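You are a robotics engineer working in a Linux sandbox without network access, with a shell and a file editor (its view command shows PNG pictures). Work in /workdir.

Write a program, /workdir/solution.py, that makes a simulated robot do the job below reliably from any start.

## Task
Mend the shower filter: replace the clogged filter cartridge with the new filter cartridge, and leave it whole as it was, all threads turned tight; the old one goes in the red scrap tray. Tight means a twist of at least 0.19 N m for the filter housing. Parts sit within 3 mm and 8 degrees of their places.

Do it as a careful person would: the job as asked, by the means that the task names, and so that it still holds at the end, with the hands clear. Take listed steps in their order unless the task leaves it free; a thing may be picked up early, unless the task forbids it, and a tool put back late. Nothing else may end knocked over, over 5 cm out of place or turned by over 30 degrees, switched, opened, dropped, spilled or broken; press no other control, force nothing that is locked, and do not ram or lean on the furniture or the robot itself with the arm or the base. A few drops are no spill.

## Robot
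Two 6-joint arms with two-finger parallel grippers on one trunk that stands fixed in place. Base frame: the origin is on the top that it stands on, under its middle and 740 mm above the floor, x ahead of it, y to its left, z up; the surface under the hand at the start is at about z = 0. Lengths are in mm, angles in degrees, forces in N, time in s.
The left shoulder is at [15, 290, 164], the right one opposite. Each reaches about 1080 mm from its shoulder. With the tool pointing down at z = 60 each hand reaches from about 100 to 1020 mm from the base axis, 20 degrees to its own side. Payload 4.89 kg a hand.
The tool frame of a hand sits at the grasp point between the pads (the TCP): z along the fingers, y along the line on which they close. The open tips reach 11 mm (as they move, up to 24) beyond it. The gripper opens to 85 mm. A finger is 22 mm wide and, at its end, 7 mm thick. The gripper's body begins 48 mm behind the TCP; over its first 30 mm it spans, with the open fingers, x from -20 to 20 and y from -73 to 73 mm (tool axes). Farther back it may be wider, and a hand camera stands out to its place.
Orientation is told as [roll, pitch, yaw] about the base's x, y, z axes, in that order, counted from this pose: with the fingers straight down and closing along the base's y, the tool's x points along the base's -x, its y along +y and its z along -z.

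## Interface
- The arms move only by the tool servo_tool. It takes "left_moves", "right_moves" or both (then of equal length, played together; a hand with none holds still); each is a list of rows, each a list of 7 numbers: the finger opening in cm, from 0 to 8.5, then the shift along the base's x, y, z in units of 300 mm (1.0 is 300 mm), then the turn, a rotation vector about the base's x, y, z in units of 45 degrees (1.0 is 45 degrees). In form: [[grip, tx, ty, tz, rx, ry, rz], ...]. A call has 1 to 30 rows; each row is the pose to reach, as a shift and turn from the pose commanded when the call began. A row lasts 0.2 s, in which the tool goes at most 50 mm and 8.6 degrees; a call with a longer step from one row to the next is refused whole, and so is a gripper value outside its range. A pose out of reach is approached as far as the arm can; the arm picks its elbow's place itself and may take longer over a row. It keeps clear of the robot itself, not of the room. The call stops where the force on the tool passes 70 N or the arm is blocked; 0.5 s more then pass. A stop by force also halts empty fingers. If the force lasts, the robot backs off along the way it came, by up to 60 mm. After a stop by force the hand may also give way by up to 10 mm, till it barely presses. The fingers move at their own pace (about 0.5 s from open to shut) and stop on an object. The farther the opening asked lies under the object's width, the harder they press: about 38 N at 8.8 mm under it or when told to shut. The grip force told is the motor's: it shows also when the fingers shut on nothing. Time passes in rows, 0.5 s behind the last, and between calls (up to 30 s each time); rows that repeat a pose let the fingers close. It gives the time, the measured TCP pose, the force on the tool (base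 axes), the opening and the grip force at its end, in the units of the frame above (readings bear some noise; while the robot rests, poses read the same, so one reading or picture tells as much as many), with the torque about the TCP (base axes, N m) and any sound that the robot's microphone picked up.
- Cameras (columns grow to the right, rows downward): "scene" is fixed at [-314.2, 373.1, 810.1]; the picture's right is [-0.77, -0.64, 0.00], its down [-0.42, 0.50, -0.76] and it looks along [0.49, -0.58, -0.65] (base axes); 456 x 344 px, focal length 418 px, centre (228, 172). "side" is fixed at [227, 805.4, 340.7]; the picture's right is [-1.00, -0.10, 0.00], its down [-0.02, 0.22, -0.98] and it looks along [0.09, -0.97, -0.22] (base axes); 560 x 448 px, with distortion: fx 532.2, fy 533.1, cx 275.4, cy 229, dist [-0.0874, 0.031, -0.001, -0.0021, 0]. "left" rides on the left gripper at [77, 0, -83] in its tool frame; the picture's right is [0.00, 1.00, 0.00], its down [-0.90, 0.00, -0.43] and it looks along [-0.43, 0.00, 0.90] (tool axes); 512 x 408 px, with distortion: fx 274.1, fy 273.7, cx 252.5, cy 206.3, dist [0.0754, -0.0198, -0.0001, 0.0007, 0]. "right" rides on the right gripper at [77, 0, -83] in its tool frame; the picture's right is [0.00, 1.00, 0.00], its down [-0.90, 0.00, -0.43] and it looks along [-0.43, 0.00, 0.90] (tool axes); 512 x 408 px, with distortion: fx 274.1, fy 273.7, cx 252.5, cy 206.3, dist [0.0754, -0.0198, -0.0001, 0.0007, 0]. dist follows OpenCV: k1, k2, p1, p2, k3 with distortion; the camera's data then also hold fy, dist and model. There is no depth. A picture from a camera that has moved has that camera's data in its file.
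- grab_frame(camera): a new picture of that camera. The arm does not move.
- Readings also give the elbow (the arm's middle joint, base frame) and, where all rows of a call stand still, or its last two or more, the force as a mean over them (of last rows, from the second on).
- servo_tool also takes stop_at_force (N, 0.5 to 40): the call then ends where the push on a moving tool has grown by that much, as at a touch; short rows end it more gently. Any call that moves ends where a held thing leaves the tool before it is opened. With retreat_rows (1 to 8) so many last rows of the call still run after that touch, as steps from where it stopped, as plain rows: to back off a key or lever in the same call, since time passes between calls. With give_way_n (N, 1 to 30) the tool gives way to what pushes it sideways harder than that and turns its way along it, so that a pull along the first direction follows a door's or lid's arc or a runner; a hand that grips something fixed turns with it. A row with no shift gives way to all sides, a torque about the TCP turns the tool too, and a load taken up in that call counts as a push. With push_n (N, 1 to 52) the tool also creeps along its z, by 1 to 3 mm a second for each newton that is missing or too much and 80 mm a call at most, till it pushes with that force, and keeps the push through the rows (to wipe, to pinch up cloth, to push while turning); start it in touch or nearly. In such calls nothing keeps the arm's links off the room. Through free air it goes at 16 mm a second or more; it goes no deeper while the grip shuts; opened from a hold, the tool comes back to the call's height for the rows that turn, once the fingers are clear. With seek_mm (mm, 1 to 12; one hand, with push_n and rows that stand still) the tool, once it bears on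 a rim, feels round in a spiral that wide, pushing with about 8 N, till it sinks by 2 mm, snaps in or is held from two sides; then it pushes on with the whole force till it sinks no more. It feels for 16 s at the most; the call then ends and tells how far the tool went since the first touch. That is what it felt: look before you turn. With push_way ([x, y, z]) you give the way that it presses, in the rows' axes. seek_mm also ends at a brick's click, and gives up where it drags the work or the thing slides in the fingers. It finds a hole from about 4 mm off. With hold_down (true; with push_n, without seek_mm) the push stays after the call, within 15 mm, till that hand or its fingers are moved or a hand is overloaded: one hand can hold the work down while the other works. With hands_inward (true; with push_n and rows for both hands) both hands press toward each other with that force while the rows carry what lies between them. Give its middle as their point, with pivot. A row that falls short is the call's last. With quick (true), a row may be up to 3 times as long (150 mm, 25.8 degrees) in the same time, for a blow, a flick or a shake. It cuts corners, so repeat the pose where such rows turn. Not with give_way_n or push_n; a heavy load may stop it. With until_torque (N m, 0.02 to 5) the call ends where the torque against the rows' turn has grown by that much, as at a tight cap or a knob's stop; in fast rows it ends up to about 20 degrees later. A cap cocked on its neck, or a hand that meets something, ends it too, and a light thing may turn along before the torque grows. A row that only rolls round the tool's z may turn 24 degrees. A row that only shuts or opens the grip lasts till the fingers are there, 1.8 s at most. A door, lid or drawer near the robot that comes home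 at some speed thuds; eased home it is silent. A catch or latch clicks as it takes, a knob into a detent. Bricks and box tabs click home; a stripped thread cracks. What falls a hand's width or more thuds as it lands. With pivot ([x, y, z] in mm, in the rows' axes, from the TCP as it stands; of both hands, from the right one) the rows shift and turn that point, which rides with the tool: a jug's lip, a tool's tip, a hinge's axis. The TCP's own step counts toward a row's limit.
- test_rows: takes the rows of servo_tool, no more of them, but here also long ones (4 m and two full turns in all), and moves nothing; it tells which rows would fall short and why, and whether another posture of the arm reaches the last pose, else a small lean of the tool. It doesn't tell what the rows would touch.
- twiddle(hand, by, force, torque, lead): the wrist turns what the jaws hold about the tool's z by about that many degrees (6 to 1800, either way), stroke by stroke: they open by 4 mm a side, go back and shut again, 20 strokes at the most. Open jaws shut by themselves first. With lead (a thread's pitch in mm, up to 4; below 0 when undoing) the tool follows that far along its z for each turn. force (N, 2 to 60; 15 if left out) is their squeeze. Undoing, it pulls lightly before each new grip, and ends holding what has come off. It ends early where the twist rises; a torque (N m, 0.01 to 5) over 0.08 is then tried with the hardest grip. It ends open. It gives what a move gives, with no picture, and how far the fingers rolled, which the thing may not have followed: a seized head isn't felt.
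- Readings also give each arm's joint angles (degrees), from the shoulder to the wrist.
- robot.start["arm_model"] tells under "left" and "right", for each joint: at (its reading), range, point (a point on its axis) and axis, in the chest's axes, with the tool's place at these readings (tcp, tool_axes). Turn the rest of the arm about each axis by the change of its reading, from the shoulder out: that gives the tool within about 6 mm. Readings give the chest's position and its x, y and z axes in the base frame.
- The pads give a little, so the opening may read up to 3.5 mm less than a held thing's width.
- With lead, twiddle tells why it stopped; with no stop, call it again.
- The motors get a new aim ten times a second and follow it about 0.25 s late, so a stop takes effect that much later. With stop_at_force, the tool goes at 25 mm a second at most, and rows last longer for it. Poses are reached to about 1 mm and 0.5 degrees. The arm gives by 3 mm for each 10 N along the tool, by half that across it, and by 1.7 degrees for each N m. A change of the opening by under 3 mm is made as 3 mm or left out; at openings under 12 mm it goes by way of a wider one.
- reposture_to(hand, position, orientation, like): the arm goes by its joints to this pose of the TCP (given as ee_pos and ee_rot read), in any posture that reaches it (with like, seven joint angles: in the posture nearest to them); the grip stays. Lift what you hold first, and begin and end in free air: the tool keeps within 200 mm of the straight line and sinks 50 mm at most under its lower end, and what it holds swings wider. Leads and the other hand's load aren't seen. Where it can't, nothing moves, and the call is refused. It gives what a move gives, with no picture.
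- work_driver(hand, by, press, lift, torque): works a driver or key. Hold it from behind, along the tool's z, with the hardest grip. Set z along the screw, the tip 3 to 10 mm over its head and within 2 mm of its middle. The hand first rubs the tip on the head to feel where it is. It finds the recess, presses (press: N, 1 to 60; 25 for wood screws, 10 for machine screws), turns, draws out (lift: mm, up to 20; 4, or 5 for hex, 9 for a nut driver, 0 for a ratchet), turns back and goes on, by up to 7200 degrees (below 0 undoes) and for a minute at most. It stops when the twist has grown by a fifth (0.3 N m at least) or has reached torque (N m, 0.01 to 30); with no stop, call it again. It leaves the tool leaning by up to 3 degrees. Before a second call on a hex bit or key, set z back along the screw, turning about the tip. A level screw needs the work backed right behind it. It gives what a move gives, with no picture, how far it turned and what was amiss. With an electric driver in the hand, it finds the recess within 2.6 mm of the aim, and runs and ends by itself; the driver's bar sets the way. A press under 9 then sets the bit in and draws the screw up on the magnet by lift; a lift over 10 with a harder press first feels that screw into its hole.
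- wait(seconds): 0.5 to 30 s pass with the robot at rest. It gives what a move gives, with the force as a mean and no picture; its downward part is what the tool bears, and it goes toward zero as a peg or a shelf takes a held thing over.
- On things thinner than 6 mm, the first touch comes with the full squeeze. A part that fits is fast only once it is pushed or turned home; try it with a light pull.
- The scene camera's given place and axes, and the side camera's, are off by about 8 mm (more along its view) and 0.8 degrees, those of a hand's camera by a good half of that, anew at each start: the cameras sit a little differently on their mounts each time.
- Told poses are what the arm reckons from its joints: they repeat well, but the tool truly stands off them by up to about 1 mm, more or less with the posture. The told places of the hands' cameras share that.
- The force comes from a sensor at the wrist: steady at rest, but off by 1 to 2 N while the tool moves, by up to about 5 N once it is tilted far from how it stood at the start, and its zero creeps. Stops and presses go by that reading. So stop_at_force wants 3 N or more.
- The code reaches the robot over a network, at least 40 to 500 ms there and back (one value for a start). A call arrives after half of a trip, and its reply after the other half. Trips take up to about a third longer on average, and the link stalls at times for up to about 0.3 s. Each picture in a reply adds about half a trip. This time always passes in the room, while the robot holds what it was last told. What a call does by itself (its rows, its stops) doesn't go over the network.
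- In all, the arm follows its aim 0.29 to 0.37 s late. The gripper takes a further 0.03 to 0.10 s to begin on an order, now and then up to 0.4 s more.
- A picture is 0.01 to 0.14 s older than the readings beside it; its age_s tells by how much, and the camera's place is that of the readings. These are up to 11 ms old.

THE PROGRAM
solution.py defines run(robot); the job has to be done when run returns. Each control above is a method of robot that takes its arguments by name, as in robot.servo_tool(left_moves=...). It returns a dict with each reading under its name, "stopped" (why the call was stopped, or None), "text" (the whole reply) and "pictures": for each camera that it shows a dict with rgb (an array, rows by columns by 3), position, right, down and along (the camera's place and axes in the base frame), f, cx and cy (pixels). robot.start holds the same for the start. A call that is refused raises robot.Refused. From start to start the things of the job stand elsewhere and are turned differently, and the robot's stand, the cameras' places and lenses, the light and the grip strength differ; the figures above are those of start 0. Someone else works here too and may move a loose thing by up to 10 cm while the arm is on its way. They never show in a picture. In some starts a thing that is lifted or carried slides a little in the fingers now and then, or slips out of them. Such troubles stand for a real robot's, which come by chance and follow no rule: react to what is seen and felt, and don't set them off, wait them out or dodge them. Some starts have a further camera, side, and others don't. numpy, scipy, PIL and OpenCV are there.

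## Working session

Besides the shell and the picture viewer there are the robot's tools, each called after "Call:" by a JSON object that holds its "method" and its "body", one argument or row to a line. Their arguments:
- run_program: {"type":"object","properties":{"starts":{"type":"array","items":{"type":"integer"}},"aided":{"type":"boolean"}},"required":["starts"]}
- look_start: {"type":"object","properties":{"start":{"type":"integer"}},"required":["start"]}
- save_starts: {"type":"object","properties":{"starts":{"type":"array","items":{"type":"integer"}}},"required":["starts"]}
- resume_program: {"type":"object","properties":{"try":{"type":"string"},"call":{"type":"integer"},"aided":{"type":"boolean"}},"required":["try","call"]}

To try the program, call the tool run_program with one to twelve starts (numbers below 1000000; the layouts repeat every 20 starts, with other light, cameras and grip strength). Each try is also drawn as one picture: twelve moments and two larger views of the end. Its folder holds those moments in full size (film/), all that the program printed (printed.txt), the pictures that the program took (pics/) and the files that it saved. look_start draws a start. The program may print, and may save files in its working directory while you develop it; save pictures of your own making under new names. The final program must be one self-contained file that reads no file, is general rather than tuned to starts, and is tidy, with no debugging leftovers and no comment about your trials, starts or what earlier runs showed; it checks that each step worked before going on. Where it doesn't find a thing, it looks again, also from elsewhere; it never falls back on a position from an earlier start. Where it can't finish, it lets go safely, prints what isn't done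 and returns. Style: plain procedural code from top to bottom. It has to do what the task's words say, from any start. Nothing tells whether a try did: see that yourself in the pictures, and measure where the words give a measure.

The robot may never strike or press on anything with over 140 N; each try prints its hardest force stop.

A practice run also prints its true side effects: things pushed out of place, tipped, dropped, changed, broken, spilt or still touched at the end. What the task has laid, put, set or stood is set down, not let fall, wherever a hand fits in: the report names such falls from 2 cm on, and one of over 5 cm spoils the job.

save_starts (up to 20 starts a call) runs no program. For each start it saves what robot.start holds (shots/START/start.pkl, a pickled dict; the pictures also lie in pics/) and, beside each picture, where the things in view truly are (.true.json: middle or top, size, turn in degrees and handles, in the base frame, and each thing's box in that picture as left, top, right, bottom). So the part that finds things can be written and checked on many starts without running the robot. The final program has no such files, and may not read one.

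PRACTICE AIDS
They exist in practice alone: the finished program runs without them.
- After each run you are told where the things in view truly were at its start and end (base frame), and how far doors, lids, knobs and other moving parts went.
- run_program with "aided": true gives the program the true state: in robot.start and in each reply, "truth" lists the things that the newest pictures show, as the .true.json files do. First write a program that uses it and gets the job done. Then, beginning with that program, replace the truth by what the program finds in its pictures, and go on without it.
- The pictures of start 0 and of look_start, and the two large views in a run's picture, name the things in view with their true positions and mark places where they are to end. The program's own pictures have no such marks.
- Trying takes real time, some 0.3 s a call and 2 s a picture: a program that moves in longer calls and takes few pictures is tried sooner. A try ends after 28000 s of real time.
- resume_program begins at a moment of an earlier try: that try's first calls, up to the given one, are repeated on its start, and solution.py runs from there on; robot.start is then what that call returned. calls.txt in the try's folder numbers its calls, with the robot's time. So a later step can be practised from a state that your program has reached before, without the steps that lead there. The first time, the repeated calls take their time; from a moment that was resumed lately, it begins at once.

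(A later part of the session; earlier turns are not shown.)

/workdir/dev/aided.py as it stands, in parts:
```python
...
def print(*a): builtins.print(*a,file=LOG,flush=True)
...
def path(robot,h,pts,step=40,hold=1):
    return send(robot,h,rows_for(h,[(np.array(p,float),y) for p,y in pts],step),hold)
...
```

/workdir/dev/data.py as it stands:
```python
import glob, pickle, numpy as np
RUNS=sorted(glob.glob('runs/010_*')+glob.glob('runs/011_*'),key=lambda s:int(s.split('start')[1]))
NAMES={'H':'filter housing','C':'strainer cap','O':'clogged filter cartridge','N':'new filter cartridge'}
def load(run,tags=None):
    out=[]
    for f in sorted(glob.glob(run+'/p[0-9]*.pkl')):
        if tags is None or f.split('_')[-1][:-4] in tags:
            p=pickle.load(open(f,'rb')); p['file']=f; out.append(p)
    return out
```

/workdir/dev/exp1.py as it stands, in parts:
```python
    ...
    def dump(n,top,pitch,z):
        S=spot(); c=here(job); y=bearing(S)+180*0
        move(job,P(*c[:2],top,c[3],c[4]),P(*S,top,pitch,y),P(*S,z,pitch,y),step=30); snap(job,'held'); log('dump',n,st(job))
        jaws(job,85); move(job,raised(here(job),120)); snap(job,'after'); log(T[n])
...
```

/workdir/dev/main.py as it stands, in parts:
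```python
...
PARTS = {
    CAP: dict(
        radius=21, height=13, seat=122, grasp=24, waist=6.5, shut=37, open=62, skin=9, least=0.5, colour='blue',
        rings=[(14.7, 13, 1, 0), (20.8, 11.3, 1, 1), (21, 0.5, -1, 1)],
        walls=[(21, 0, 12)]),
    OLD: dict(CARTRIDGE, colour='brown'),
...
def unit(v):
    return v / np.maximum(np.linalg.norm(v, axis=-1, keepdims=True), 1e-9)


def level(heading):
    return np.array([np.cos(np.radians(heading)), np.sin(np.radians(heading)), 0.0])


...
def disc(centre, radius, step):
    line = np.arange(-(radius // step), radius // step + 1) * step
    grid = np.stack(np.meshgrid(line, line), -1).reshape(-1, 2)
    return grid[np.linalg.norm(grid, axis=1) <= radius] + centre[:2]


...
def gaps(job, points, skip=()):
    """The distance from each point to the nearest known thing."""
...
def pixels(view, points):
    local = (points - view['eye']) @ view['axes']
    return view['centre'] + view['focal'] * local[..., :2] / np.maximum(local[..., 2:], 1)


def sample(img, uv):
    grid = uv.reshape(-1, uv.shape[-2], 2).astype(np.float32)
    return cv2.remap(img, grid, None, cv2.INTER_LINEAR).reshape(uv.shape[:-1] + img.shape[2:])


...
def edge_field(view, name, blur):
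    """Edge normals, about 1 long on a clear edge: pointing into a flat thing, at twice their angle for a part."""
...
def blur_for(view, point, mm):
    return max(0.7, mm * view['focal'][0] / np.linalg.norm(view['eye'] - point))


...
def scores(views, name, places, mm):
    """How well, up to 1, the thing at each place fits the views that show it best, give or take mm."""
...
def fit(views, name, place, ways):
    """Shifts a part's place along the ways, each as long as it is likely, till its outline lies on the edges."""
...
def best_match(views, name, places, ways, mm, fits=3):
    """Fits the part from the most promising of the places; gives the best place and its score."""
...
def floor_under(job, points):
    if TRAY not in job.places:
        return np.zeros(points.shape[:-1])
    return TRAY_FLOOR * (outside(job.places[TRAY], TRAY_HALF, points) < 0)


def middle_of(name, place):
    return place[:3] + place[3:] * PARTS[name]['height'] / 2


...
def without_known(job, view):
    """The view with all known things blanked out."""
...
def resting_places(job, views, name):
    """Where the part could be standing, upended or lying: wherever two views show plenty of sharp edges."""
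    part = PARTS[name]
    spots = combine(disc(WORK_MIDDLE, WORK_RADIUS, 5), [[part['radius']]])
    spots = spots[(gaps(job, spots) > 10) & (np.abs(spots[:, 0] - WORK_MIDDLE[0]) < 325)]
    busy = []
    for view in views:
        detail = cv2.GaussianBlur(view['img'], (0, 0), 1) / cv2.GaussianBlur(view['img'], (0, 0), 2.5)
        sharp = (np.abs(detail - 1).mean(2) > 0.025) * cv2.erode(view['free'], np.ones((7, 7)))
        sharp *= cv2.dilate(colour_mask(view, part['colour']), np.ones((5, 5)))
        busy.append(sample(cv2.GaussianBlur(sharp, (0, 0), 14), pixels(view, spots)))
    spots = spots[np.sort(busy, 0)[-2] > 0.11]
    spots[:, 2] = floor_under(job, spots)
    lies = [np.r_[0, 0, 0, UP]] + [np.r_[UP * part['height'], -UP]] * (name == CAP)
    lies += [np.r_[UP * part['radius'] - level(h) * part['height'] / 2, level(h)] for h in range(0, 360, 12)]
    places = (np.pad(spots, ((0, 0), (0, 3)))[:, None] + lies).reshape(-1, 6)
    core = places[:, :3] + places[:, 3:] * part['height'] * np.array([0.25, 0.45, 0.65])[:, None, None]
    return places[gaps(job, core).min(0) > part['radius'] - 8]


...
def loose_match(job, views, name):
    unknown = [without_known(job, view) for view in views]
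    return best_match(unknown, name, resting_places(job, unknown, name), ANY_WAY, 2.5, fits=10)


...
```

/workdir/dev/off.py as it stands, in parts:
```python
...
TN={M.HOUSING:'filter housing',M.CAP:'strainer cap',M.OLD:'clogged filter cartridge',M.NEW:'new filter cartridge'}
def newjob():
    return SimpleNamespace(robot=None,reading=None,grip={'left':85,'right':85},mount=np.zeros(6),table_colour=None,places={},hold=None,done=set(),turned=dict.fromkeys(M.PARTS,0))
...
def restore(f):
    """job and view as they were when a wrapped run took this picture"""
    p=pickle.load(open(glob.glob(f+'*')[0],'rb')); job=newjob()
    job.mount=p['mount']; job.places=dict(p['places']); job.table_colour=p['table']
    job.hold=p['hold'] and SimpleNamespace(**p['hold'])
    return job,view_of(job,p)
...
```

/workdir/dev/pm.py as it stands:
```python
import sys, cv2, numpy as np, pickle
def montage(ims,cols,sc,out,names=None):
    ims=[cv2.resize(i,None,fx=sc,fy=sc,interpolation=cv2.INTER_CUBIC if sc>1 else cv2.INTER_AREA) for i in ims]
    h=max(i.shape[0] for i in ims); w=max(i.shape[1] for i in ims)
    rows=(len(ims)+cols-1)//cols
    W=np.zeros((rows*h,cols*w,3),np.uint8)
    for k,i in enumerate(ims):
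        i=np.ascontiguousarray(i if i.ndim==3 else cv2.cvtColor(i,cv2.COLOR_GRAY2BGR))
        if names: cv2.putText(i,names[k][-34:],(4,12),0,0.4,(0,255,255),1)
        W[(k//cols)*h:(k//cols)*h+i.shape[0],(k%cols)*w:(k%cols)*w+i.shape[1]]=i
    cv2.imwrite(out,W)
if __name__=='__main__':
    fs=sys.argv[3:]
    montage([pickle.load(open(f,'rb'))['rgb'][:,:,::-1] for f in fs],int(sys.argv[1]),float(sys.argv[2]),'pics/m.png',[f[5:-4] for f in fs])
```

Call:
{"method": "run_program", "body": {
  "starts": [41,43,44,45,46,47,49,50,51,52,53,55],
  "aided": true
}}

```text
start 41: the program ran to its end; ended at 356 s after 235 calls; force stops 0; side effects: none; picture: runs/020_start41/film.png
truly, at the start (base frame, mm): new filter cartridge middle [409.0, -339.0, 40.0], turned -44.0 degrees; strainer cap middle [305.0, -80.0, 128.0], turned -90.0 degrees; filter housing middle [305.0, -80.0, 110.0], turned -90.0 degrees; clogged filter cartridge middle [305.0, -80.0, 90.0], turned -90.0 degrees; scrap top [175.0, 117.0, 4.0], turned -61.0 degrees; leaflet middle [544.0, 43.0, 133.0], turned -103.0 degrees
truly, at the end (base frame, mm): new filter cartridge middle [318.0, -216.0, 40.0], turned 36.0 degrees; strainer cap middle [172.0, 127.0, 10.0], turned 66.0 degrees; filter housing middle [306.0, 142.0, 29.0], turned 47.0 degrees; clogged filter cartridge middle [169.0, -203.0, 21.0], turned 178.0 degrees; scrap top [175.0, 117.0, 4.0], turned -61.0 degrees; leaflet middle [544.0, 43.0, 133.0], turned -103.0 degrees; red scrap tray middle [175.0, 117.0, 15.0], turned -61.0 degrees
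Stopped: collected. Not done: unscrew the housing; take off the strainer cap; put the clogged cartridge in the tray; fit the new cartridge, the cap and the housing.

start 43: the program ran to its end; ended at 355 s after 229 calls; force stops 0; side effects: none; picture: runs/020_start43/film.png
truly, at the start (base frame, mm): new filter cartridge middle [271.0, -70.0, 40.0], turned -120.0 degrees; strainer cap middle [305.0, 70.0, 128.0], turned -90.0 degrees; filter housing middle [305.0, 70.0, 110.0], turned -90.0 degrees; clogged filter cartridge middle [305.0, 70.0, 90.0], turned -90.0 degrees; scrap top [138.0, 242.0, 4.0], turned -71.0 degrees; leaflet middle [548.0, 76.0, 133.0], turned -108.0 degrees
truly, at the end (base frame, mm): new filter cartridge middle [224.0, -137.0, 40.0], turned -124.0 degrees; strainer cap middle [174.0, 119.0, 6.0], turned 5.0 degrees; filter housing middle [133.0, 27.0, 29.0], turned 79.0 degrees; clogged filter cartridge middle [411.0, 205.0, 21.0], turned -70.0 degrees; scrap top [138.0, 242.0, 4.0], turned -71.0 degrees
Stopped: collected. Not done: unscrew the housing; take off the strainer cap; put the clogged cartridge in the tray; fit the new cartridge, the cap and the housing.

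start 44: the program ran to its end; ended at 371 s after 238 calls; force stops 0; side effects: none; picture: runs/020_start44/film.png
truly, at the start (base frame, mm): new filter cartridge middle [324.0, 75.0, 40.0], turned -179.0 degrees; strainer cap middle [255.0, 20.0, 128.0], turned -90.0 degrees; filter housing middle [255.0, 20.0, 110.0], turned -90.0 degrees; clogged filter cartridge middle [255.0, 20.0, 90.0], turned -90.0 degrees; scrap top [102.0, 237.0, 4.0], turned -93.0 degrees; leaflet middle [528.0, -33.0, 133.0], turned -97.0 degrees
truly, at the end (base frame, mm): new filter cartridge middle [333.0, -99.0, 21.0], turned 24.0 degrees; strainer cap middle [196.0, -125.0, 6.0], turned 36.0 degrees; filter housing middle [211.0, -407.0, 28.0], turned -118.0 degrees; clogged filter cartridge middle [148.0, 13.0, 40.0], turned 117.0 degrees; scrap top [102.0, 237.0, 4.0], turned -93.0 degrees
Stopped: collected. Not done: unscrew the housing; take off the strainer cap; put the clogged cartridge in the tray; fit the new cartridge, the cap and the housing.

start 45: the program ran to its end; ended at 371 s after 236 calls; force stops 0; side effects: none; picture: runs/020_start45/film.png
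truly, at the start (base frame, mm): new filter cartridge middle [263.0, -197.0, 40.0], turned -101.0 degrees; strainer cap middle [355.0, 20.0, 128.0], turned -90.0 degrees; filter housing middle [355.0, 20.0, 110.0], turned -90.0 degrees; clogged filter cartridge middle [355.0, 20.0, 90.0], turned -90.0 degrees; scrap top [211.0, 188.0, 4.0], turned -54.0 degrees; leaflet middle [600.0, -66.0, 133.0], turned -83.0 degrees; red scrap tray middle [211.0, 188.0, 15.0], turned -54.0 degrees
truly, at the end (base frame, mm): new filter cartridge middle [196.0, 198.0, 25.0], turned 34.0 degrees; strainer cap middle [389.0, 185.0, 6.0], turned 135.0 degrees; filter housing middle [371.0, -140.0, 48.0], turned -9.0 degrees; clogged filter cartridge middle [253.0, 15.0, 40.0], turned -129.0 degrees; scrap top [211.0, 187.0, 4.0], turned -54.0 degrees; leaflet middle [600.0, -66.0, 133.0], turned -83.0 degrees
Stopped: collected. Not done: unscrew the housing; take off the strainer cap; put the clogged cartridge in the tray; fit the new cartridge, the cap and the housing.

start 46: the program ran to its end; ended at 447 s after 233 calls; force stops 0; side effects: none; picture: runs/020_start46/film.png
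truly, at the start (base frame, mm): new filter cartridge middle [268.0, 32.0, 40.0], turned -94.0 degrees; strainer cap middle [305.0, -80.0, 128.0], turned -90.0 degrees; filter housing middle [305.0, -80.0, 110.0], turned -90.0 degrees; clogged filter cartridge middle [305.0, -80.0, 90.0], turned -90.0 degrees; scrap top [356.0, 186.0, 4.0], turned -84.0 degrees; leaflet middle [544.0, -178.0, 133.0], turned -72.0 degrees; red scrap tray middle [356.0, 186.0, 15.0], turned -84.0 degrees
truly, at the end (base frame, mm): new filter cartridge middle [259.0, 32.0, 40.0], turned -122.0 degrees; strainer cap middle [321.0, 160.0, 24.0], turned 131.0 degrees; filter housing middle [331.0, -284.0, 29.0], turned -106.0 degrees; clogged filter cartridge middle [154.0, 5.0, 40.0], turned 48.0 degrees; scrap top [356.0, 186.0, 4.0], turned -84.0 degrees; leaflet middle [545.0, -178.0, 133.0], turned -72.0 degrees
Stopped: collected. Not done: unscrew the housing; take off the strainer cap; put the clogged cartridge in the tray; fit the new cartridge, the cap and the housing.

start 47: the program ran to its end; ended at 436 s after 238 calls; force stops 0; side effects: none; picture: runs/020_start47/film.png
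truly, at the start (base frame, mm): new filter cartridge middle [179.0, -185.0, 40.0], turned 2.0 degrees; filter housing middle [255.0, 20.0, 110.0], turned -90.0 degrees; clogged filter cartridge middle [255.0, 20.0, 90.0], turned -90.0 degrees; scrap top [118.0, 149.0, 4.0], turned -103.0 degrees; leaflet middle [441.0, 147.0, 133.0], turned -83.0 degrees
truly, at the end (base frame, mm): new filter cartridge middle [114.0, -93.0, 40.0], turned 101.0 degrees; strainer cap middle [186.0, -15.0, 6.0], turned 170.0 degrees; filter housing middle [371.0, -107.0, 28.0], turned 16.0 degrees; clogged filter cartridge middle [326.0, 11.0, 40.0], turned -136.0 degrees; scrap top [118.0, 149.0, 4.0], turned -103.0 degrees
Stopped: collected. Not done: unscrew the housing; take off the strainer cap; put the clogged cartridge in the tray; fit the new cartridge, the cap and the housing.

start 49: the program ran to its end; ended at 385 s after 261 calls; force stops 0; side effects: sf old was dropped, not set down; picture: runs/020_start49/film.png
truly, at the start (base frame, mm): new filter cartridge middle [156.0, -261.0, 40.0], turned -34.0 degrees; strainer cap middle [255.0, -30.0, 128.0], turned -90.0 degrees; filter housing middle [255.0, -30.0, 110.0], turned -90.0 degrees; clogged filter cartridge middle [255.0, -30.0, 90.0], turned -90.0 degrees; scrap top [136.0, 223.0, 4.0], turned -102.0 degrees; leaflet middle [519.0, 7.0, 133.0], turned -102.0 degrees
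truly, at the end (base frame, mm): new filter cartridge middle [222.0, 183.0, 21.0], turned -96.0 degrees; strainer cap middle [273.0, -159.0, 6.0], turned 27.0 degrees; filter housing middle [289.0, 296.0, 29.0], turned 81.0 degrees; clogged filter cartridge middle [-19.0, 191.0, 21.0], turned -83.0 degrees; scrap top [133.0, 223.0, 4.0], turned -103.0 degrees; red scrap tray middle [133.0, 223.0, 15.0], turned -103.0 degrees
Stopped: collected. Not done: unscrew the housing; take off the strainer cap; put the clogged cartridge in the tray; fit the new cartridge, the cap and the housing.

start 50: the program ran to its end; ended at 369 s after 226 calls; force stops 0; side effects: none; picture: runs/020_start50/film.png
truly, at the start (base frame, mm): new filter cartridge middle [325.0, -220.0, 40.0], turned 136.0 degrees; strainer cap middle [255.0, -130.0, 128.0], turned -90.0 degrees; filter housing middle [255.0, -130.0, 110.0], turned -90.0 degrees; clogged filter cartridge middle [255.0, -130.0, 90.0], turned -90.0 degrees; scrap top [182.0, 87.0, 4.0], turned -83.0 degrees; leaflet middle [510.0, -124.0, 133.0], turned -94.0 degrees
truly, at the end (base frame, mm): new filter cartridge middle [369.0, -199.0, 21.0], turned 147.0 degrees; strainer cap middle [207.0, -215.0, 6.0], turned -68.0 degrees; filter housing middle [393.0, -111.0, 29.0], turned 170.0 degrees; clogged filter cartridge middle [355.0, 22.0, 40.0], turned 13.0 degrees; scrap top [182.0, 87.0, 4.0], turned -83.0 degrees; leaflet middle [510.0, -124.0, 133.0], turned -94.0 degrees
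Stopped: collected. Not done: unscrew the housing; take off the strainer cap; put the clogged cartridge in the tray; fit the new cartridge, the cap and the housing.

start 51: the program ran to its end; ended at 376 s after 236 calls; force stops 0; side effects: none; picture: runs/020_start51/film.png
truly, at the start (base frame, mm): new filter cartridge middle [361.0, -240.0, 40.0], turned 120.0 degrees; strainer cap middle [355.0, -80.0, 128.0], turned -90.0 degrees; filter housing middle [355.0, -80.0, 110.0], turned -90.0 degrees; clogged filter cartridge middle [355.0, -80.0, 90.0], turned -90.0 degrees; scrap top [263.0, 190.0, 4.0], turned -75.0 degrees; leaflet middle [603.0, -47.0, 133.0], turned -78.0 degrees
truly, at the end (base frame, mm): new filter cartridge middle [423.0, -184.0, 40.0], turned 74.0 degrees; strainer cap middle [191.0, 210.0, 21.0], turned -73.0 degrees; filter housing middle [204.0, -15.0, 48.0], turned -147.0 degrees; clogged filter cartridge middle [358.0, 128.0, 21.0], turned 133.0 degrees; scrap top [261.0, 191.0, 4.0], turned -75.0 degrees
Stopped: collected. Not done: unscrew the housing; take off the strainer cap; put the clogged cartridge in the tray; fit the new cartridge, the cap and the housing.

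start 52: the program ran to its end; ended at 395 s after 235 calls; force stops 0; side effects: none; picture: runs/020_start52/film.png
truly, at the start (base frame, mm): new filter cartridge middle [338.0, -191.0, 40.0], turned -46.0 degrees; strainer cap middle [255.0, -80.0, 128.0], turned -90.0 degrees; filter housing middle [255.0, -80.0, 110.0], turned -90.0 degrees; clogged filter cartridge middle [255.0, -80.0, 90.0], turned -90.0 degrees; scrap top [339.0, 195.0, 4.0], turned -57.0 degrees; leaflet middle [532.0, -188.0, 133.0], turned -94.0 degrees; red scrap tray middle [339.0, 195.0, 15.0], turned -57.0 degrees
truly, at the end (base frame, mm): new filter cartridge middle [302.0, -228.0, 21.0], turned -157.0 degrees; strainer cap middle [255.0, 70.0, 6.0], turned -108.0 degrees; filter housing middle [166.0, 158.0, 29.0], turned -87.0 degrees; clogged filter cartridge middle [122.0, -73.0, 40.0], turned 14.0 degrees; scrap top [354.0, 203.0, 4.0], turned -60.0 degrees
Stopped: collected. Not done: unscrew the housing; take off the strainer cap; put the clogged cartridge in the tray; fit the new cartridge, the cap and the housing.

start 53: the program ran to its end; ended at 379 s after 236 calls; force stops 0; side effects: none; picture: runs/020_start53/film.png
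truly, at the start (base frame, mm): new filter cartridge middle [348.0, -161.0, 40.0], turned -180.0 degrees; strainer cap middle [205.0, -30.0, 128.0], turned -90.0 degrees; filter housing middle [205.0, -30.0, 110.0], turned -90.0 degrees; clogged filter cartridge middle [205.0, -30.0, 90.0], turned -90.0 degrees; scrap top [299.0, 189.0, 4.0], turned -77.0 degrees; leaflet middle [509.0, -65.0, 133.0], turned -85.0 degrees; red scrap tray middle [299.0, 189.0, 15.0], turned -77.0 degrees
truly, at the end (base frame, mm): new filter cartridge middle [283.0, -200.0, 40.0], turned 20.0 degrees; strainer cap middle [136.0, 173.0, 6.0], turned 96.0 degrees; filter housing middle [325.0, 23.0, 29.0], turned 102.0 degrees; clogged filter cartridge middle [177.0, 91.0, 40.0], turned 161.0 degrees; scrap top [299.0, 189.0, 4.0], turned -77.0 degrees; leaflet middle [509.0, -65.0, 133.0], turned -85.0 degrees
Stopped: collected. Not done: unscrew the housing; take off the strainer cap; put the clogged cartridge in the tray; fit the new cartridge, the cap and the housing.

start 55: the program ran to its end; ended at 367 s after 235 calls; force stops 0; side effects: none; picture: runs/020_start55/film.png
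truly, at the start (base frame, mm): new filter cartridge middle [180.0, -207.0, 40.0], turned -86.0 degrees; filter housing middle [305.0, -30.0, 110.0], turned -90.0 degrees; clogged filter cartridge middle [305.0, -30.0, 90.0], turned -90.0 degrees; scrap top [245.0, 203.0, 4.0], turned -124.0 degrees; leaflet middle [537.0, -127.0, 133.0], turned -110.0 degrees
truly, at the end (base frame, mm): new filter cartridge middle [140.0, -156.0, 21.0], turned -128.0 degrees; strainer cap middle [257.0, 256.0, 10.0], turned -46.0 degrees; filter housing middle [320.0, 162.0, 48.0], turned -162.0 degrees; clogged filter cartridge middle [235.0, 18.0, 40.0], turned 20.0 degrees; scrap top [245.0, 203.0, 4.0], turned -123.0 degrees; red scrap tray middle [245.0, 203.0, 15.0], turned -123.0 degrees
Stopped: collected. Not done: unscrew the housing; take off the strainer cap; put the clogged cartridge in the tray; fit the new cartridge, the cap and the housing.
```

```bash
cd /workdir && nproc && cat > dev/set2.py <<'E'
from off import *
import os
def true_of(views,n,t):
    P=M.PARTS[n]; mid=np.array(t['centre'],float); a=np.radians(t['tilt'])
    ax=np.array([np.sin(a)*M.level(h)+np.cos(a)*M.UP for h in range(0,360,2)])
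    pls=np.c_[mid-P['height']/2*ax,ax]
    s=sum(M.scores([v],n,pls,1) for v in views)
    return M.fit(views,n,pls[s.argmax()],M.ANY_WAY*0.05)
def slim(v): return {k:x for k,x in v.items() if k not in('p','rgb')}
def entry(run,n,far,near,others=True):
    rs=[restore(run+'/p%02d_'%k) for k in far]; job=rs[-1][0]; fv=[r[1] for r in rs]; nv=[restore(run+'/p%02d_'%k)[1] for k in near]
    t=nv[-1]['p']['truth'][TN[n]]; pl=true_of(nv,n,t)
    places={k:v for k,v in job.places.items() if k!=n}
    return dict(run=run,name=n,tilt=t['tilt'],far=[slim(v) for v in fv],near=[slim(v) for v in nv],true=pl,places=places,table=job.table_colour)
def build():
    S=[]
    for run in sorted(glob.glob('runs/02[01]_*')):
        ks=lambda tag:[int(os.path.basename(f)[1:3]) for f in sorted(glob.glob(f'{run}/p*_{tag}.pkl'))]
        es=[entry(run,n,ks('far'),ks('near'+n[:3])) for n in M.PARTS if ks('near'+n[:3])]
        for e in es: e['places'].update({o['name']:o['true'] for o in es if o is not e})
        S+=es
    for run,n,far,near in [('019_start25',M.OLD,range(24,27),range(27,31)),('019_start26',M.HOUSING,range(10,13),range(13,17)),('019_start31',M.HOUSING,range(10,13),range(13,17)),('019_start31',M.HOUSING,range(56,59),range(59,63))]+EXTRA:
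        S.append(entry('runs/'+run,n,far,near))
    return S
EXTRA=[]
if __name__=='__main__':
    S=build(); pickle.dump(S,open('/tmp/set2.pkl','wb'))
    for i,e in enumerate(S):
        print(i,e['run'][5:],e['name'][:3],e['tilt'],M.middle_of(e['name'],e['true']),'far',[round(float(M.scores([v],e['name'],e['true'][None],.5)[0]),2) for v in e['far']],'near',[round(float(M.scores([v],e['name'],e['true'][None],.5)[0]),2) for v in e['near']])
E
grep -n "pic\|housing.*fits" runs/019_start31/log.txt | awk '/fits/{print last; print} {last=$0}' | cut -c1-140 | sed -n '9,22p'; grep -n "pic\|housing.*fits" runs/016_start6/log.txt | awk '/fits/{print last; print} {last=$0}' | cut -c1-140; python3 dev/set2.py
```

```text
2
285: 621.9 c395       pic 67 [399.9 -30.1 420.8] [-0.3, 0.3, 169.7]
287: 621.9 c395       = best_match 3v housing arr(10223, 6) arr(6, 6) 2.50 {'fits': 10} -> ([ 82.3  -36.23  30.     1.    -0.05  -0.03], 0.4
291: 656.5 c415       pic 71 [142.1 -82.6 199.7] [-0.2, 0.0, -75.6]
292: 656.5 c415       = best_match 4v housing arr(5653, 6) arr(6, 6) 2.50 {'fits': 10} -> ([ 67.02 -41.09  30.37   1.     0.01  -0.03], 0.23
293: 671.9 c420       pic 72 [280.5 120.  419.8] [0.2, 0.1, 90.0]
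295: 671.9 c420       = best_match 4v housing arr(10687, 6) arr(6, 6) 2.50 {'fits': 10} -> ([ 82.37 -36.24  30.2    1.    -0.05  -0.03], 0.4
299: 710.2 c440       pic 76 [141.2 -81.5 200.3] [-0.4, 0.0, -75.3]
300: 710.2 c440       = best_match 4v housing arr(5595, 6) arr(6, 6) 2.50 {'fits': 10} -> ([ 67.29 -38.27  29.64   1.    -0.01  -0.01], 0.26
301: 723.7 c445       pic 77 [329.8 280.1 420.2] [0.3, 0.2, 0.2]
303: 723.7 c445       = best_match 5v housing arr(10687, 6) arr(6, 6) 2.50 {'fits': 10} -> ([ 82.54 -36.47  29.83   1.    -0.04  -0.03], 0.4
307: 765.6 c465       pic 81 [142.2 -81.9 200.2] [-0.2, -0.4, -75.8]
308: 765.6 c465       = best_match 4v housing arr(5626, 6) arr(6, 6) 2.50 {'fits': 10} -> ([94.88 29.28 26.78  0.1  -1.   -0.02], 0.22) err 
348: 641.5 c468       pic 74 [400.3 -29.3 420. ] [-0.2, 0.3, 170.0]
350: 641.5 c468       = best_match 3v housing arr(15562, 6) arr(6, 6) 2.50 {'fits': 10} -> ([ 289.23 -279.1    29.07   -0.31   -0.95    0.09
354: 673.1 c488       pic 78 [ 237.  -349.9  200.7] [0.0, -0.1, -145.6]
355: 673.1 c488       = best_match 4v housing arr(9951, 6) arr(6, 6) 2.50 {'fits': 10} -> ([ 278.67 -289.42   28.78   -0.38   -0.92   -0.01]
0 020_start41 str 180 [170.9 126.6  10.1] far [0.95, 0.98, 0.88, 0.95, 0.93] near [0.98, 0.98, 0.99, 0.98]
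1 020_start41 clo 90 [ 167.7 -202.9   21. ] far [0.73, 0.77, 0.64, 0.0, 0.0] near [0.81, 0.82, 0.82, 0.85]
2 020_start41 new 0 [ 316.4 -215.8   40.5] far [0.86, 0.74, 0.68, 0.0, 0.0] near [0.83, 0.88, 0.95, 0.85]
3 020_start41 hou 91 [304.7 142.3  29.1] far [0.44, 0.25, 0.4, 0.48, 0.36] near [0.61, 0.61, 0.48, 0.46]
4 020_start43 str 180 [173.6 118.7   5.9] far [0.91, 0.95, 0.82, 0.9, 0.88] near [0.95, 0.95, 0.95, 0.95]
5 020_start43 clo 90 [411.5 205.6  20.2] far [0.71, 0.7, 0.72, 0.67, 0.72] near [0.86, 0.84, 0.85, 0.86]
6 020_start43 new 0 [ 224.6 -136.5   39.9] far [0.86, 0.78, 0.77, 0.0, 0.0] near [0.76, 0.89, 0.93, 0.81]
7 020_start43 hou 91 [133.4  27.1  28.9] far [0.49, 0.3, 0.39, 0.34, 0.16] near [0.54, 0.6, 0.47, 0.45]
8 020_start44 str 0 [ 196.  -125.9    6.4] far [0.95, 0.93, 0.87, 0.0, 0.0] near [0.96, 0.96, 0.96, 0.96]
9 020_start44 clo 0 [148.5  12.1  40.1] far [0.81, 0.89, 0.73, 0.84, 0.14] near [0.87, 0.9, 0.9, 0.9]
10 020_start44 new 90 [ 332.5 -100.    21.1] far [0.73, 0.71, 0.7, 0.0, 0.6] near [0.82, 0.85, 0.84, 0.83]
11 020_start44 hou 91 [ 210.9 -406.1   28.1] far [0.3, 0.0, 0.32, 0.0, 0.0] near [0.41, 0.41, 0.42, 0.41]
12 020_start45 str 0 [388.6 185.7   6.1] far [0.88, 0.91, 0.92, 0.93, 0.93] near [0.96, 0.96, 0.96, 0.96]
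13 020_start45 clo 0 [252.9  15.8  40. ] far [0.84, 0.89, 0.77, 0.87, 0.87] near [0.87, 0.9, 0.92, 0.9]
14 020_start45 new 90 [195.4 198.5  25. ] far [0.7, 0.74, 0.66, 0.69, 0.79] near [0.8, 0.82, 0.8, 0.87]
15 020_start45 hou 0 [ 371.2 -139.3   48.4] far [0.55, 0.52, 0.7, 0.0, 0.17] near [0.79, 0.72, 0.76, 0.79]
16 020_start46 str 50 [322.2 158.6  24. ] far [0.6, 0.62, 0.69, 0.58, 0.63] near [0.88, 0.89, 0.86, 0.88]
17 020_start46 clo 0 [155.1   4.3  40.1] far [0.84, 0.86, 0.74, 0.83, 0.18] near [0.82, 0.88, 0.88, 0.91]
18 020_start46 new 0 [260.1  30.7  40.4] far [0.67, 0.85, 0.68, 0.96, 0.61] near [0.95, 0.94, 0.92, 0.86]
19 020_start46 hou 91 [ 331.6 -285.2   29.2] far [0.55, 0.47, 0.39, 0.0, 0.0] near [0.59, 0.56, 0.57, 0.55]
20 020_start47 str 0 [185.7 -15.1   6.1] far [0.93, 0.92, 0.17, 0.87, 0.92] near [0.94, 0.95, 0.95, 0.94]
21 020_start47 clo 0 [325.9  11.3  40.1] far [0.6, 0.67, 0.84, 0.9, 0.74] near [0.89, 0.94, 0.89, 0.88]
22 020_start47 new 0 [114.  -92.8  40.1] far [0.79, 0.74, 0.56, 0.0, 0.0] near [0.8, 0.85, 0.96, 0.83]
23 020_start47 hou 91 [ 370.6 -107.    29. ] far [0.33, 0.18, 0.33, 0.0, 0.21] near [0.53, 0.47, 0.42, 0.4]
24 020_start49 str 0 [ 272.5 -158.1    6.3] far [0.94, 0.89, 0.9, 0.0, 0.0] near [0.97, 0.96, 0.95, 0.95]
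25 020_start49 clo 90 [-19.2 192.2  20.5] far [0.0, 0.0, 0.76, 0.78, 0.0] near [0.71, 0.72, 0.83, 0.85]
26 020_start49 new 90 [221.4 183.9  20.7] far [0.8, 0.76, 0.65, 0.76, 0.8] near [0.82, 0.84, 0.89, 0.85]
27 020_start49 hou 91 [288.8 297.   29.2] far [0.08, 0.52, 0.25, 0.34, 0.44] near [0.59, 0.56, 0.58, 0.62]
28 020_start50 str 0 [ 206.9 -215.1    6. ] far [0.93, 0.87, 0.84, 0.0, 0.0] near [0.97, 0.96, 0.95, 0.95]
29 020_start50 clo 0 [356.   22.4  40. ] far [0.84, 0.81, 0.81, 0.91, 0.8] near [0.87, 0.89, 0.89, 0.86]
30 020_start50 new 90 [ 368.9 -199.6   20.9] far [0.67, 0.5, 0.63, 0.0, -0.0] near [0.83, 0.83, 0.83, 0.83]
31 020_start50 hou 91 [ 393.6 -111.    29.3] far [0.35, 0.28, 0.42, 0.0, 0.2] near [0.59, 0.66, 0.5, 0.5]
32 020_start51 str 90 [191.8 210.2  21. ] far [0.73, 0.71, 0.36, 0.74, 0.79] near [0.87, 0.89, 0.71, 0.89]
33 020_start51 clo 90 [357.5 126.9  19.6] far [0.61, 0.59, 0.68, 0.67, 0.66] near [0.85, 0.85, 0.85, 0.84]
34 020_start51 new 0 [ 422.  -185.    39.9] far [0.68, 0.6, 0.67, 0.0, 0.05] near [0.83, 0.91, 0.92, 0.9]
35 020_start51 hou 0 [204.7 -15.4  47.8] far [0.68, 0.7, 0.65, 0.61, 0.6] near [0.74, 0.72, 0.75, 0.75]
36 020_start52 str 0 [253.8  70.5   6.1] far [0.92, 0.94, 0.87, 0.95, 0.93] near [0.96, 0.96, 0.96, 0.96]
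37 020_start52 clo 0 [120.9 -72.5  40. ] far [0.86, 0.86, 0.75, 0.01, 0.0] near [0.85, 0.93, 0.89, 0.91]
38 020_start52 new 90 [ 301.9 -227.5   20.9] far [0.72, 0.69, 0.66, 0.0, 0.0] near [0.85, 0.8, 0.83, 0.83]
39 020_start52 hou 91 [165.5 157.9  29.4] far [0.45, 0.45, 0.36, 0.42, 0.4] near [0.59, 0.61, 0.56, 0.53]
40 020_start53 str 0 [135.3 172.4   6. ] far [0.92, 0.94, 0.8, 0.89, 0.0] near [0.96, 0.96, 0.96, 0.96]
41 020_start53 clo 0 [176.9  90.6  40. ] far [0.8, 0.87, 0.73, 0.81, 0.69] near [0.87, 0.87, 0.88, 0.89]
42 020_start53 new 0 [ 282.8 -199.9   40.2] far [0.83, 0.63, 0.63, 0.0, 0.0] near [0.87, 0.95, 0.95, 0.84]
43 020_start53 hou 91 [324.9  22.6  28.8] far [0.48, 0.51, 0.37, 0.47, 0.42] near [0.64, 0.44, 0.54, 0.55]
44 020_start55 str 0 [257.4 255.4  10.1] far [0.86, 0.95, 0.92, 0.94, 0.95] near [0.94, 0.97, 0.97, 0.97]
45 020_start55 clo 0 [236.1  17.6  40. ] far [0.82, 0.89, 0.76, 0.81, 0.82] near [0.9, 0.88, 0.89, 0.9]
46 020_start55 new 90 [ 140.5 -156.4   20.7] far [0.8, 0.73, 0.56, 0.0, 0.0] near [0.85, 0.85, 0.85, 0.86]
47 020_start55 hou 0 [320.8 161.9  48.1] far [0.52, 0.65, 0.61, 0.73, 0.71] near [0.77, 0.71, 0.7, 0.75]
48 019_start25 clo 119 [249.3 118.4  33.4] far [0.75, 0.8, 0.68] near [0.8, 0.81, 0.8, 0.81]
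49 019_start26 hou 115 [215.8 -58.5  37.5] far [0.36, 0.32, 0.37] near [0.63, 0.55, 0.49, 0.52]
50 019_start31 hou 91 [101.  -36.9  29.4] far [0.24, 0.36, 0.29] near [0.39, 0.39, 0.41, 0.29]
51 019_start31 hou 91 [101.1 -36.8  29.3] far [0.25, 0.38, 0.33] near [0.51, 0.38, 0.35, 0.4]
```

```bash
cd /workdir && python3 - <<'E'
s=open('dev/set2.py').read()
s=s.replace("EXTRA=[]","EXTRA=[('019_start31',M.HOUSING,range(65,68),range(68,72)),('016_start6',M.HOUSING,range(72,75),range(75,79))]")
open('dev/set2.py','w').write(s)
E
python3 dev/set2.py | tail -2; cat > dev/t20.py <<'E'
from off import *
S=pickle.load(open('/tmp/set2.pkl','rb'))
H=M.PARTS[M.HOUSING]
def resp(v,pl,fn,mm):
    foot,axis=pl[:3],pl[3:]; above=(v['eye']-foot)@axis; near=M.unit(v['eye']-foot-above*axis); side=np.cross(axis,near)
    P,T=fn(foot,axis,near,side); uv=M.pixels(v,P); al=M.pixels(v,P+.01*T)-uv; n=M.unit(al[:,::-1]*[1,-1]); n2=np.c_[n[:,0]**2-n[:,1]**2,2*n.prod(1)]
    key=('f',mm)
    if key not in v: v[key]=M.edge_field(v,M.HOUSING,M.blur_for(v,foot,mm))
    w=M.sample(v['free'],uv)*np.linalg.norm(al,axis=1)
    return (M.sample(v[key],uv)*n2).sum(1)@w/max(w.sum(),1e-9) if M.sample(v['free'],uv).mean()>.7 else np.nan
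def ring(r,h,a0,a1):
    t=np.radians(np.linspace(a0,a1,20))[:,None]; t=np.r_[t,-t]
    return lambda f,a,n,s:(f+h*a+r*(np.cos(t)*n+np.sin(t)*s),np.cos(t)*s-np.sin(t)*n)
def wall(r,lo,hi,ang):
    h=np.tile(np.linspace(lo,hi,8),2)[:,None]; t=np.radians(np.repeat([ang,-ang],8))[:,None]
    return lambda f,a,n,s:(f+h*a+r*(np.cos(t)*n+np.sin(t)*s),np.tile(a,(16,1)))
F={f'ring{r,h,a}':ring(r,h,*a) for r,h in[(13.3,96),(13.3,80),(24.9,80),(27.7,77),(27.5,76),(26.9,15.2),(29.1,13.5),(28.8,.3)] for a in[(0,80),(100,180)]}
F.update({f'wall{k}':wall(*k) for k in[(28.9,2,12,85),(28.9,2,12,65),(28.9,2,12,45),(28.9,2,12,15),(27.5,18,75,85),(26,18,75,85),(24.5,18,75,85),(27.5,18,75,45),(27.5,18,75,15),(13.3,82,95,85),(13.3,82,95,45),(13.3,82,95,15)]})
for lying in (1,0):
  E=[e for e in S if e['name']==M.HOUSING and (e['tilt']>20)==lying]
  print('lying' if lying else 'standing',len(E),'   far .5/1.5/2.5   near .5/1.5/2.5')
  for k,fn in F.items():
    print(f'{k:34s}',*[f"{np.nanmean([resp(v,e['true'],fn,mm) for e in E for v in e[w]]):5.2f}" for w in('far','near') for mm in(.5,1.5,2.5)])
E
python3 dev/t20.py 2>/dev/null
```

```text
52 019_start31 hou 91 [130.3 -38.1  29.4] far [0.28, 0.3, 0.4] near [0.47, 0.36, 0.5, 0.4]
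53 016_start6 hou 91 [ 260.6 -333.7   28.9] far [0.28, 0.07, 0.46] near [0.48, 0.42, 0.44, 0.43]
lying 14    far .5/1.5/2.5   near .5/1.5/2.5
ring(13.3, 96, (0, 80))             0.45  0.45  0.42  0.69  0.68  0.62
ring(13.3, 96, (100, 180))          0.11  0.11  0.10  0.06  0.11  0.11
ring(13.3, 80, (0, 80))             0.29  0.29  0.28  0.32  0.26  0.26
ring(13.3, 80, (100, 180))          0.13  0.12  0.11  0.34  0.39  0.35
ring(24.9, 80, (0, 80))             0.53  0.52  0.50  0.66  0.62  0.53
ring(24.9, 80, (100, 180))          0.16  0.15  0.12  0.19  0.23  0.27
ring(27.7, 77, (0, 80))             0.21  0.20  0.16  0.47  0.38  0.28
ring(27.7, 77, (100, 180))          0.05  0.05  0.05  0.11  0.08  0.07
ring(27.5, 76, (0, 80))             0.06  0.06  0.04  0.10  0.10  0.07
ring(27.5, 76, (100, 180))          0.11  0.11  0.11  0.05  0.07  0.10
ring(26.9, 15.2, (0, 80))           0.25  0.26  0.24  0.12  0.11  0.11
ring(26.9, 15.2, (100, 180))        0.16  0.16  0.13  0.29  0.33  0.26
ring(29.1, 13.5, (0, 80))           0.31  0.30  0.25  0.44  0.36  0.21
ring(29.1, 13.5, (100, 180))        0.07  0.07  0.04  0.32  0.30  0.18
ring(28.8, 0.3, (0, 80))            0.37  0.37  0.33  0.57  0.52  0.43
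ring(28.8, 0.3, (100, 180))         0.16  0.15  0.12 -0.18 -0.14 -0.13
wall(28.9, 2, 12, 85)               0.47  0.47  0.45  0.61  0.60  0.51
wall(28.9, 2, 12, 65)               0.43  0.44  0.41  0.37  0.45  0.45
wall(28.9, 2, 12, 45)               0.37  0.37  0.35  0.49  0.49  0.45
wall(28.9, 2, 12, 15)               0.32  0.31  0.28  0.56  0.50  0.49
wall(27.5, 18, 75, 85)              0.48  0.48  0.50  0.55  0.55  0.52
wall(26, 18, 75, 85)                0.35  0.37  0.42  0.23  0.28  0.44
wall(24.5, 18, 75, 85)              0.23  0.24  0.28  0.20  0.17  0.30
wall(27.5, 18, 75, 45)              0.45  0.45  0.43  0.59  0.50  0.44
wall(27.5, 18, 75, 15)              0.14  0.14  0.12  0.12  0.11  0.07
wall(13.3, 82, 95, 85)              0.21  0.21  0.23  0.23  0.27  0.22
wall(13.3, 82, 95, 45)              0.01  0.02  0.07 -0.15 -0.12 -0.02
wall(13.3, 82, 95, 15)             -0.27 -0.26 -0.22 -0.32 -0.36 -0.34
standing 3    far .5/1.5/2.5   near .5/1.5/2.5
ring(13.3, 96, (0, 80))             0.57  0.56  0.42  0.45  0.43  0.32
ring(13.3, 96, (100, 180))          0.53  0.53  0.45  0.34  0.33  0.36
ring(13.3, 80, (0, 80))             0.32  0.30  0.19  0.46  0.40  0.27
ring(13.3, 80, (100, 180))          0.09  0.10  0.14  0.38  0.52  0.56
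ring(24.9, 80, (0, 80))             0.65  0.64  0.60  0.80  0.79  0.74
ring(24.9, 80, (100, 180))          0.82  0.83  0.85  0.81  0.82  0.84
ring(27.7, 77, (0, 80))             0.52  0.51  0.49  0.84  0.82  0.75
ring(27.7, 77, (100, 180))          0.76  0.76  0.82  0.79  0.77  0.82
ring(27.5, 76, (0, 80))             0.54  0.54  0.51  0.80  0.79  0.72
ring(27.5, 76, (100, 180))          0.79  0.80  0.83  0.72  0.78  0.82
ring(26.9, 15.2, (0, 80))           0.70  0.71  0.65  0.53  0.61  0.58
ring(26.9, 15.2, (100, 180))       -0.02 -0.02 -0.03  0.22  0.26  0.26
ring(29.1, 13.5, (0, 80))           0.42  0.42  0.37  0.58  0.60  0.61
ring(29.1, 13.5, (100, 180))       -0.03 -0.03 -0.02  0.20  0.26  0.28
ring(28.8, 0.3, (0, 80))            0.61  0.61  0.58  0.56  0.57  0.60
ring(28.8, 0.3, (100, 180))         0.06  0.06  0.07  0.21  0.24  0.24
wall(28.9, 2, 12, 85)               0.61  0.61  0.59  0.47  0.60  0.59
wall(28.9, 2, 12, 65)               0.30  0.30  0.30  0.20  0.27  0.29
wall(28.9, 2, 12, 45)               0.04  0.04  0.03  0.54  0.57  0.57
wall(28.9, 2, 12, 15)              -0.39 -0.39 -0.43  0.30  0.29  0.27
wall(27.5, 18, 75, 85)              0.61  0.61  0.60  0.33  0.44  0.47
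wall(26, 18, 75, 85)                0.52  0.53  0.51  0.22  0.37  0.48
wall(24.5, 18, 75, 85)              0.44  0.43  0.44  0.15  0.34  0.47
wall(27.5, 18, 75, 45)              0.25  0.24  0.16  0.46  0.47  0.46
wall(27.5, 18, 75, 15)             -0.22 -0.22 -0.27  0.22  0.28  0.29
wall(13.3, 82, 95, 85)              0.22  0.20  0.06  0.27  0.20  0.21
wall(13.3, 82, 95, 45)             -0.07 -0.07 -0.08  0.29  0.27  0.14
wall(13.3, 82, 95, 15)             -0.37 -0.37 -0.33 -0.40 -0.36 -0.26
```

```bash
cd /workdir && cat > dev/t21.py <<'E'
from off import *
S=pickle.load(open('/tmp/set2.pkl','rb'))
def err(e,pl):
    if pl is None: return 'none'
    n=e['name']; return f"d {np.linalg.norm(M.middle_of(n,pl)-M.middle_of(n,e['true'])):5.1f} a {np.degrees(np.arccos(np.clip(pl[3:]@e['true'][3:],-1,1))):3.0f}"
def jobof(e):
    job=newjob(); job.places=dict(e['places']); return job
if __name__=='__main__':
  for i,e in enumerate(S):
    if e['name']!=M.HOUSING and e['tilt'] in(0,180): continue
    job=jobof(e); out=[]
    for vs in (e['far'][:3],e['near']):
        pl,s=M.loose_match(job,vs,e['name']); out.append(f"{err(e,pl)} s {s:.2f}/{M.scores(vs,e['name'],e['true'][None],.5)[0]:.2f}")
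    print(i,e['name'][:3],e['tilt'],*out,sep=' | ',flush=True)
E
time python3 dev/t21.py
```

```text
1 | clo | 90 | d   1.2 a   1 s 0.76/0.75 | d   7.8 a 179 s 0.78/0.83
3 | hou | 91 | d  18.4 a 178 s 0.39/0.42 | d   0.5 a   1 s 0.57/0.61
5 | clo | 90 | d   1.0 a   1 s 0.72/0.72 | d   0.3 a   0 s 0.86/0.86
7 | hou | 91 | d   4.5 a   4 s 0.35/0.44 | d   6.8 a   1 s 0.40/0.57
10 | new | 90 | d   1.5 a   1 s 0.74/0.72 | d   0.1 a   0 s 0.84/0.84
11 | hou | 91 | d   2.3 a   4 s 0.49/0.31 | d 340.3 a  47 s 0.40/0.42
14 | new | 90 | d   0.5 a   1 s 0.73/0.72 | d   0.1 a   0 s 0.84/0.84
15 | hou | 0 | d   2.4 a   1 s 0.66/0.63 | d   0.4 a   0 s 0.79/0.79
16 | str | 50 | none s 0.00/0.66 | d  21.5 a 117 s 0.23/0.89
19 | hou | 91 | d   1.1 a   1 s 0.50/0.51 | d   0.2 a   1 s 0.57/0.58
23 | hou | 91 | d  33.9 a  84 s 0.28/0.33 | d   7.3 a   0 s 0.38/0.50
25 | clo | 90 | none s 0.00/0.38 | d  54.0 a  91 s 0.18/0.84
26 | new | 90 | d   1.4 a   1 s 0.82/0.78 | d   0.4 a   1 s 0.89/0.87
27 | hou | 91 | d   2.0 a   0 s 0.42/0.38 | d   7.0 a   1 s 0.46/0.60
30 | new | 90 | d   1.4 a   1 s 0.74/0.65 | d   0.1 a   0 s 0.84/0.83
31 | hou | 91 | d  13.1 a  82 s 0.33/0.39 | d   0.5 a   0 s 0.56/0.62
32 | str | 90 | none s 0.00/0.72 | d  14.5 a  18 s 0.22/0.89
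33 | clo | 90 | d   1.8 a   1 s 0.75/0.64 | d   0.5 a   0 s 0.85/0.85
35 | hou | 0 | d   1.4 a   0 s 0.69/0.69 | d   0.3 a   0 s 0.76/0.75
38 | new | 90 | d   2.1 a   1 s 0.73/0.70 | d   0.3 a   1 s 0.83/0.84
39 | hou | 91 | d   5.2 a 174 s 0.51/0.45 | d  19.0 a 179 s 0.39/0.60
43 | hou | 91 | d   0.9 a   0 s 0.52/0.49 | d  15.2 a   1 s 0.31/0.59
46 | new | 90 | d   1.7 a   0 s 0.77/0.76 | d   0.4 a   0 s 0.86/0.86
47 | hou | 0 | d   2.9 a   1 s 0.65/0.63 | d   0.3 a   0 s 0.77/0.76
48 | clo | 119 | d  13.0 a 152 s 0.56/0.77 | d  15.0 a 146 s 0.56/0.81
49 | hou | 115 | d  10.2 a 159 s 0.32/0.37 | d   5.1 a  20 s 0.43/0.59
50 | hou | 91 | d  12.1 a 172 s 0.34/0.33 | d   7.7 a   6 s 0.41/0.40
51 | hou | 91 | d  20.2 a 152 s 0.34/0.36 | d   4.8 a   5 s 0.33/0.45
52 | hou | 91 | d   1.0 a   1 s 0.40/0.35 | d  15.6 a   3 s 0.23/0.49
53 | hou | 91 | d  17.0 a   9 s 0.38/0.37 | d   0.8 a   2 s 0.42/0.46
real	5m11.635s
user	5m5.182s
sys	0m9.897s
```

```bash
cd /workdir && cat > dev/t22.py <<'E'
from t21 import *
import sys
def lies(name,tilts):
    part=M.PARTS[name]; out=[]
    for tilt in np.radians(tilts):
        for h in np.linspace(0,360,int(30*np.sin(tilt))+1,endpoint=False):
            axis=np.sin(tilt)*M.level(h)+np.cos(tilt)*M.UP
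            low=min(z*np.cos(tilt)-r*np.sin(tilt) for r,z,*_ in part['rings'])
            out.append(np.r_[-axis[:2]*part['height']/2,-low,axis])
    return np.array(out)
def cands(job,name,spots,tilts,room):
    part=M.PARTS[name]; spots=np.c_[spots[:,:2],M.floor_under(job,spots)]
    places=(np.pad(spots,((0,0),(0,3)))[:,None]+lies(name,tilts)).reshape(-1,6)
    core=places[:,:3]+places[:,3:]*part['height']*np.array([0.25,0.45,0.65])[:,None,None]
    return places[M.gaps(job,core).min(0)>room]
_sc=M.scores
def allmean(views,name,places,mm): return np.mean([_sc([v],name,places,mm) for v in views],0)
if __name__=='__main__':
  rng=np.random.default_rng(0); half=int(sys.argv[1]); k=0
  for i,e in enumerate(S):
    n=e['name']; off=rng.uniform(-20,20,2)
    if (n!=M.HOUSING and i not in(1,16,32,48)) or e['tilt']==0: continue
    k+=1
    if k%2!=half: continue
    job=jobof(e); out=[]; mid=M.middle_of(n,e['true'])
    pl=cands(job,n,M.disc(mid[:2]+off,40,5),np.arange(0,181,15) if n==M.CAP else [0,60,75,90,105,120],M.PARTS[n]['radius']-18)
    for vs in (e['near'],[M.without_known(job,v) for v in e['near']]):
        M.scores=allmean; t=time.time()
        g,s=M.best_match(vs,n,pl,M.ANY_WAY,2.5,fits=12); out.append(f"{err(e,g)} s {s:.2f}/{allmean(vs,n,e['true'][None],.5)[0]:.2f}")
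    print(i,n[:3],e['tilt'],len(pl),*out,f'{time.time()-t:.0f}s',sep=' | ',flush=True)
E
export OMP_NUM_THREADS=1 OPENBLAS_NUM_THREADS=1; (python3 dev/t22.py 0 > /tmp/a0.txt 2>&1 & python3 dev/t22.py 1 > /tmp/a1.txt 2>&1; wait); sort -n /tmp/a0.txt /tmp/a1.txt
```

```text
1 | clo | 90 | 27974 | d   0.1 a   0 s 0.83/0.82 | d   0.1 a   0 s 0.83/0.82 | 6s
3 | hou | 91 | 27974 | d  20.8 a 107 s 0.36/0.54 | d   0.3 a   0 s 0.55/0.54 | 11s
7 | hou | 91 | 27967 | d   0.1 a   0 s 0.51/0.51 | d   0.1 a   0 s 0.51/0.51 | 13s
11 | hou | 91 | 27974 | d   5.3 a 175 s 0.35/0.41 | d   5.3 a 175 s 0.35/0.41 | 13s
16 | str | 50 | 35221 | d   0.4 a   0 s 0.88/0.88 | d   0.7 a   4 s 0.78/0.81 | 5s
19 | hou | 91 | 27974 | d   1.6 a   5 s 0.38/0.57 | d   1.6 a   5 s 0.38/0.57 | 10s
23 | hou | 91 | 25585 | d  20.3 a 168 s 0.24/0.45 | d   8.2 a  11 s 0.26/0.46 | 10s
27 | hou | 91 | 27973 | d   0.4 a   1 s 0.54/0.59 | d   0.4 a   1 s 0.54/0.59 | 11s
31 | hou | 91 | 25428 | d  37.8 a 103 s 0.32/0.56 | d  38.1 a  84 s 0.29/0.47 | 10s
32 | str | 90 | 36050 | d   1.4 a 179 s 0.84/0.84 | d   1.5 a 179 s 0.84/0.79 | 5s
39 | hou | 91 | 27974 | d   0.2 a   0 s 0.57/0.57 | d   0.2 a   0 s 0.57/0.57 | 10s
43 | hou | 91 | 27974 | d   3.9 a 177 s 0.36/0.54 | d   3.9 a 177 s 0.36/0.54 | 13s
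48 | clo | 119 | 20820 | d   0.1 a   0 s 0.81/0.80 | d   0.6 a   0 s 0.82/0.82 | 5s
49 | hou | 115 | 21325 | d  20.1 a 170 s 0.25/0.55 | d  11.6 a  18 s 0.34/0.46 | 9s
50 | hou | 91 | 22946 | d   6.3 a 179 s 0.28/0.37 | d   6.7 a 179 s 0.32/0.42 | 11s
51 | hou | 91 | 24254 | d  18.2 a  83 s 0.21/0.41 | d   3.6 a   4 s 0.35/0.45 | 11s
52 | hou | 91 | 26961 | d   0.5 a   0 s 0.44/0.43 | d   0.4 a   0 s 0.44/0.43 | 11s
53 | hou | 91 | 27974 | d   7.5 a   1 s 0.37/0.44 | d   7.5 a   1 s 0.37/0.44 | 12s
```

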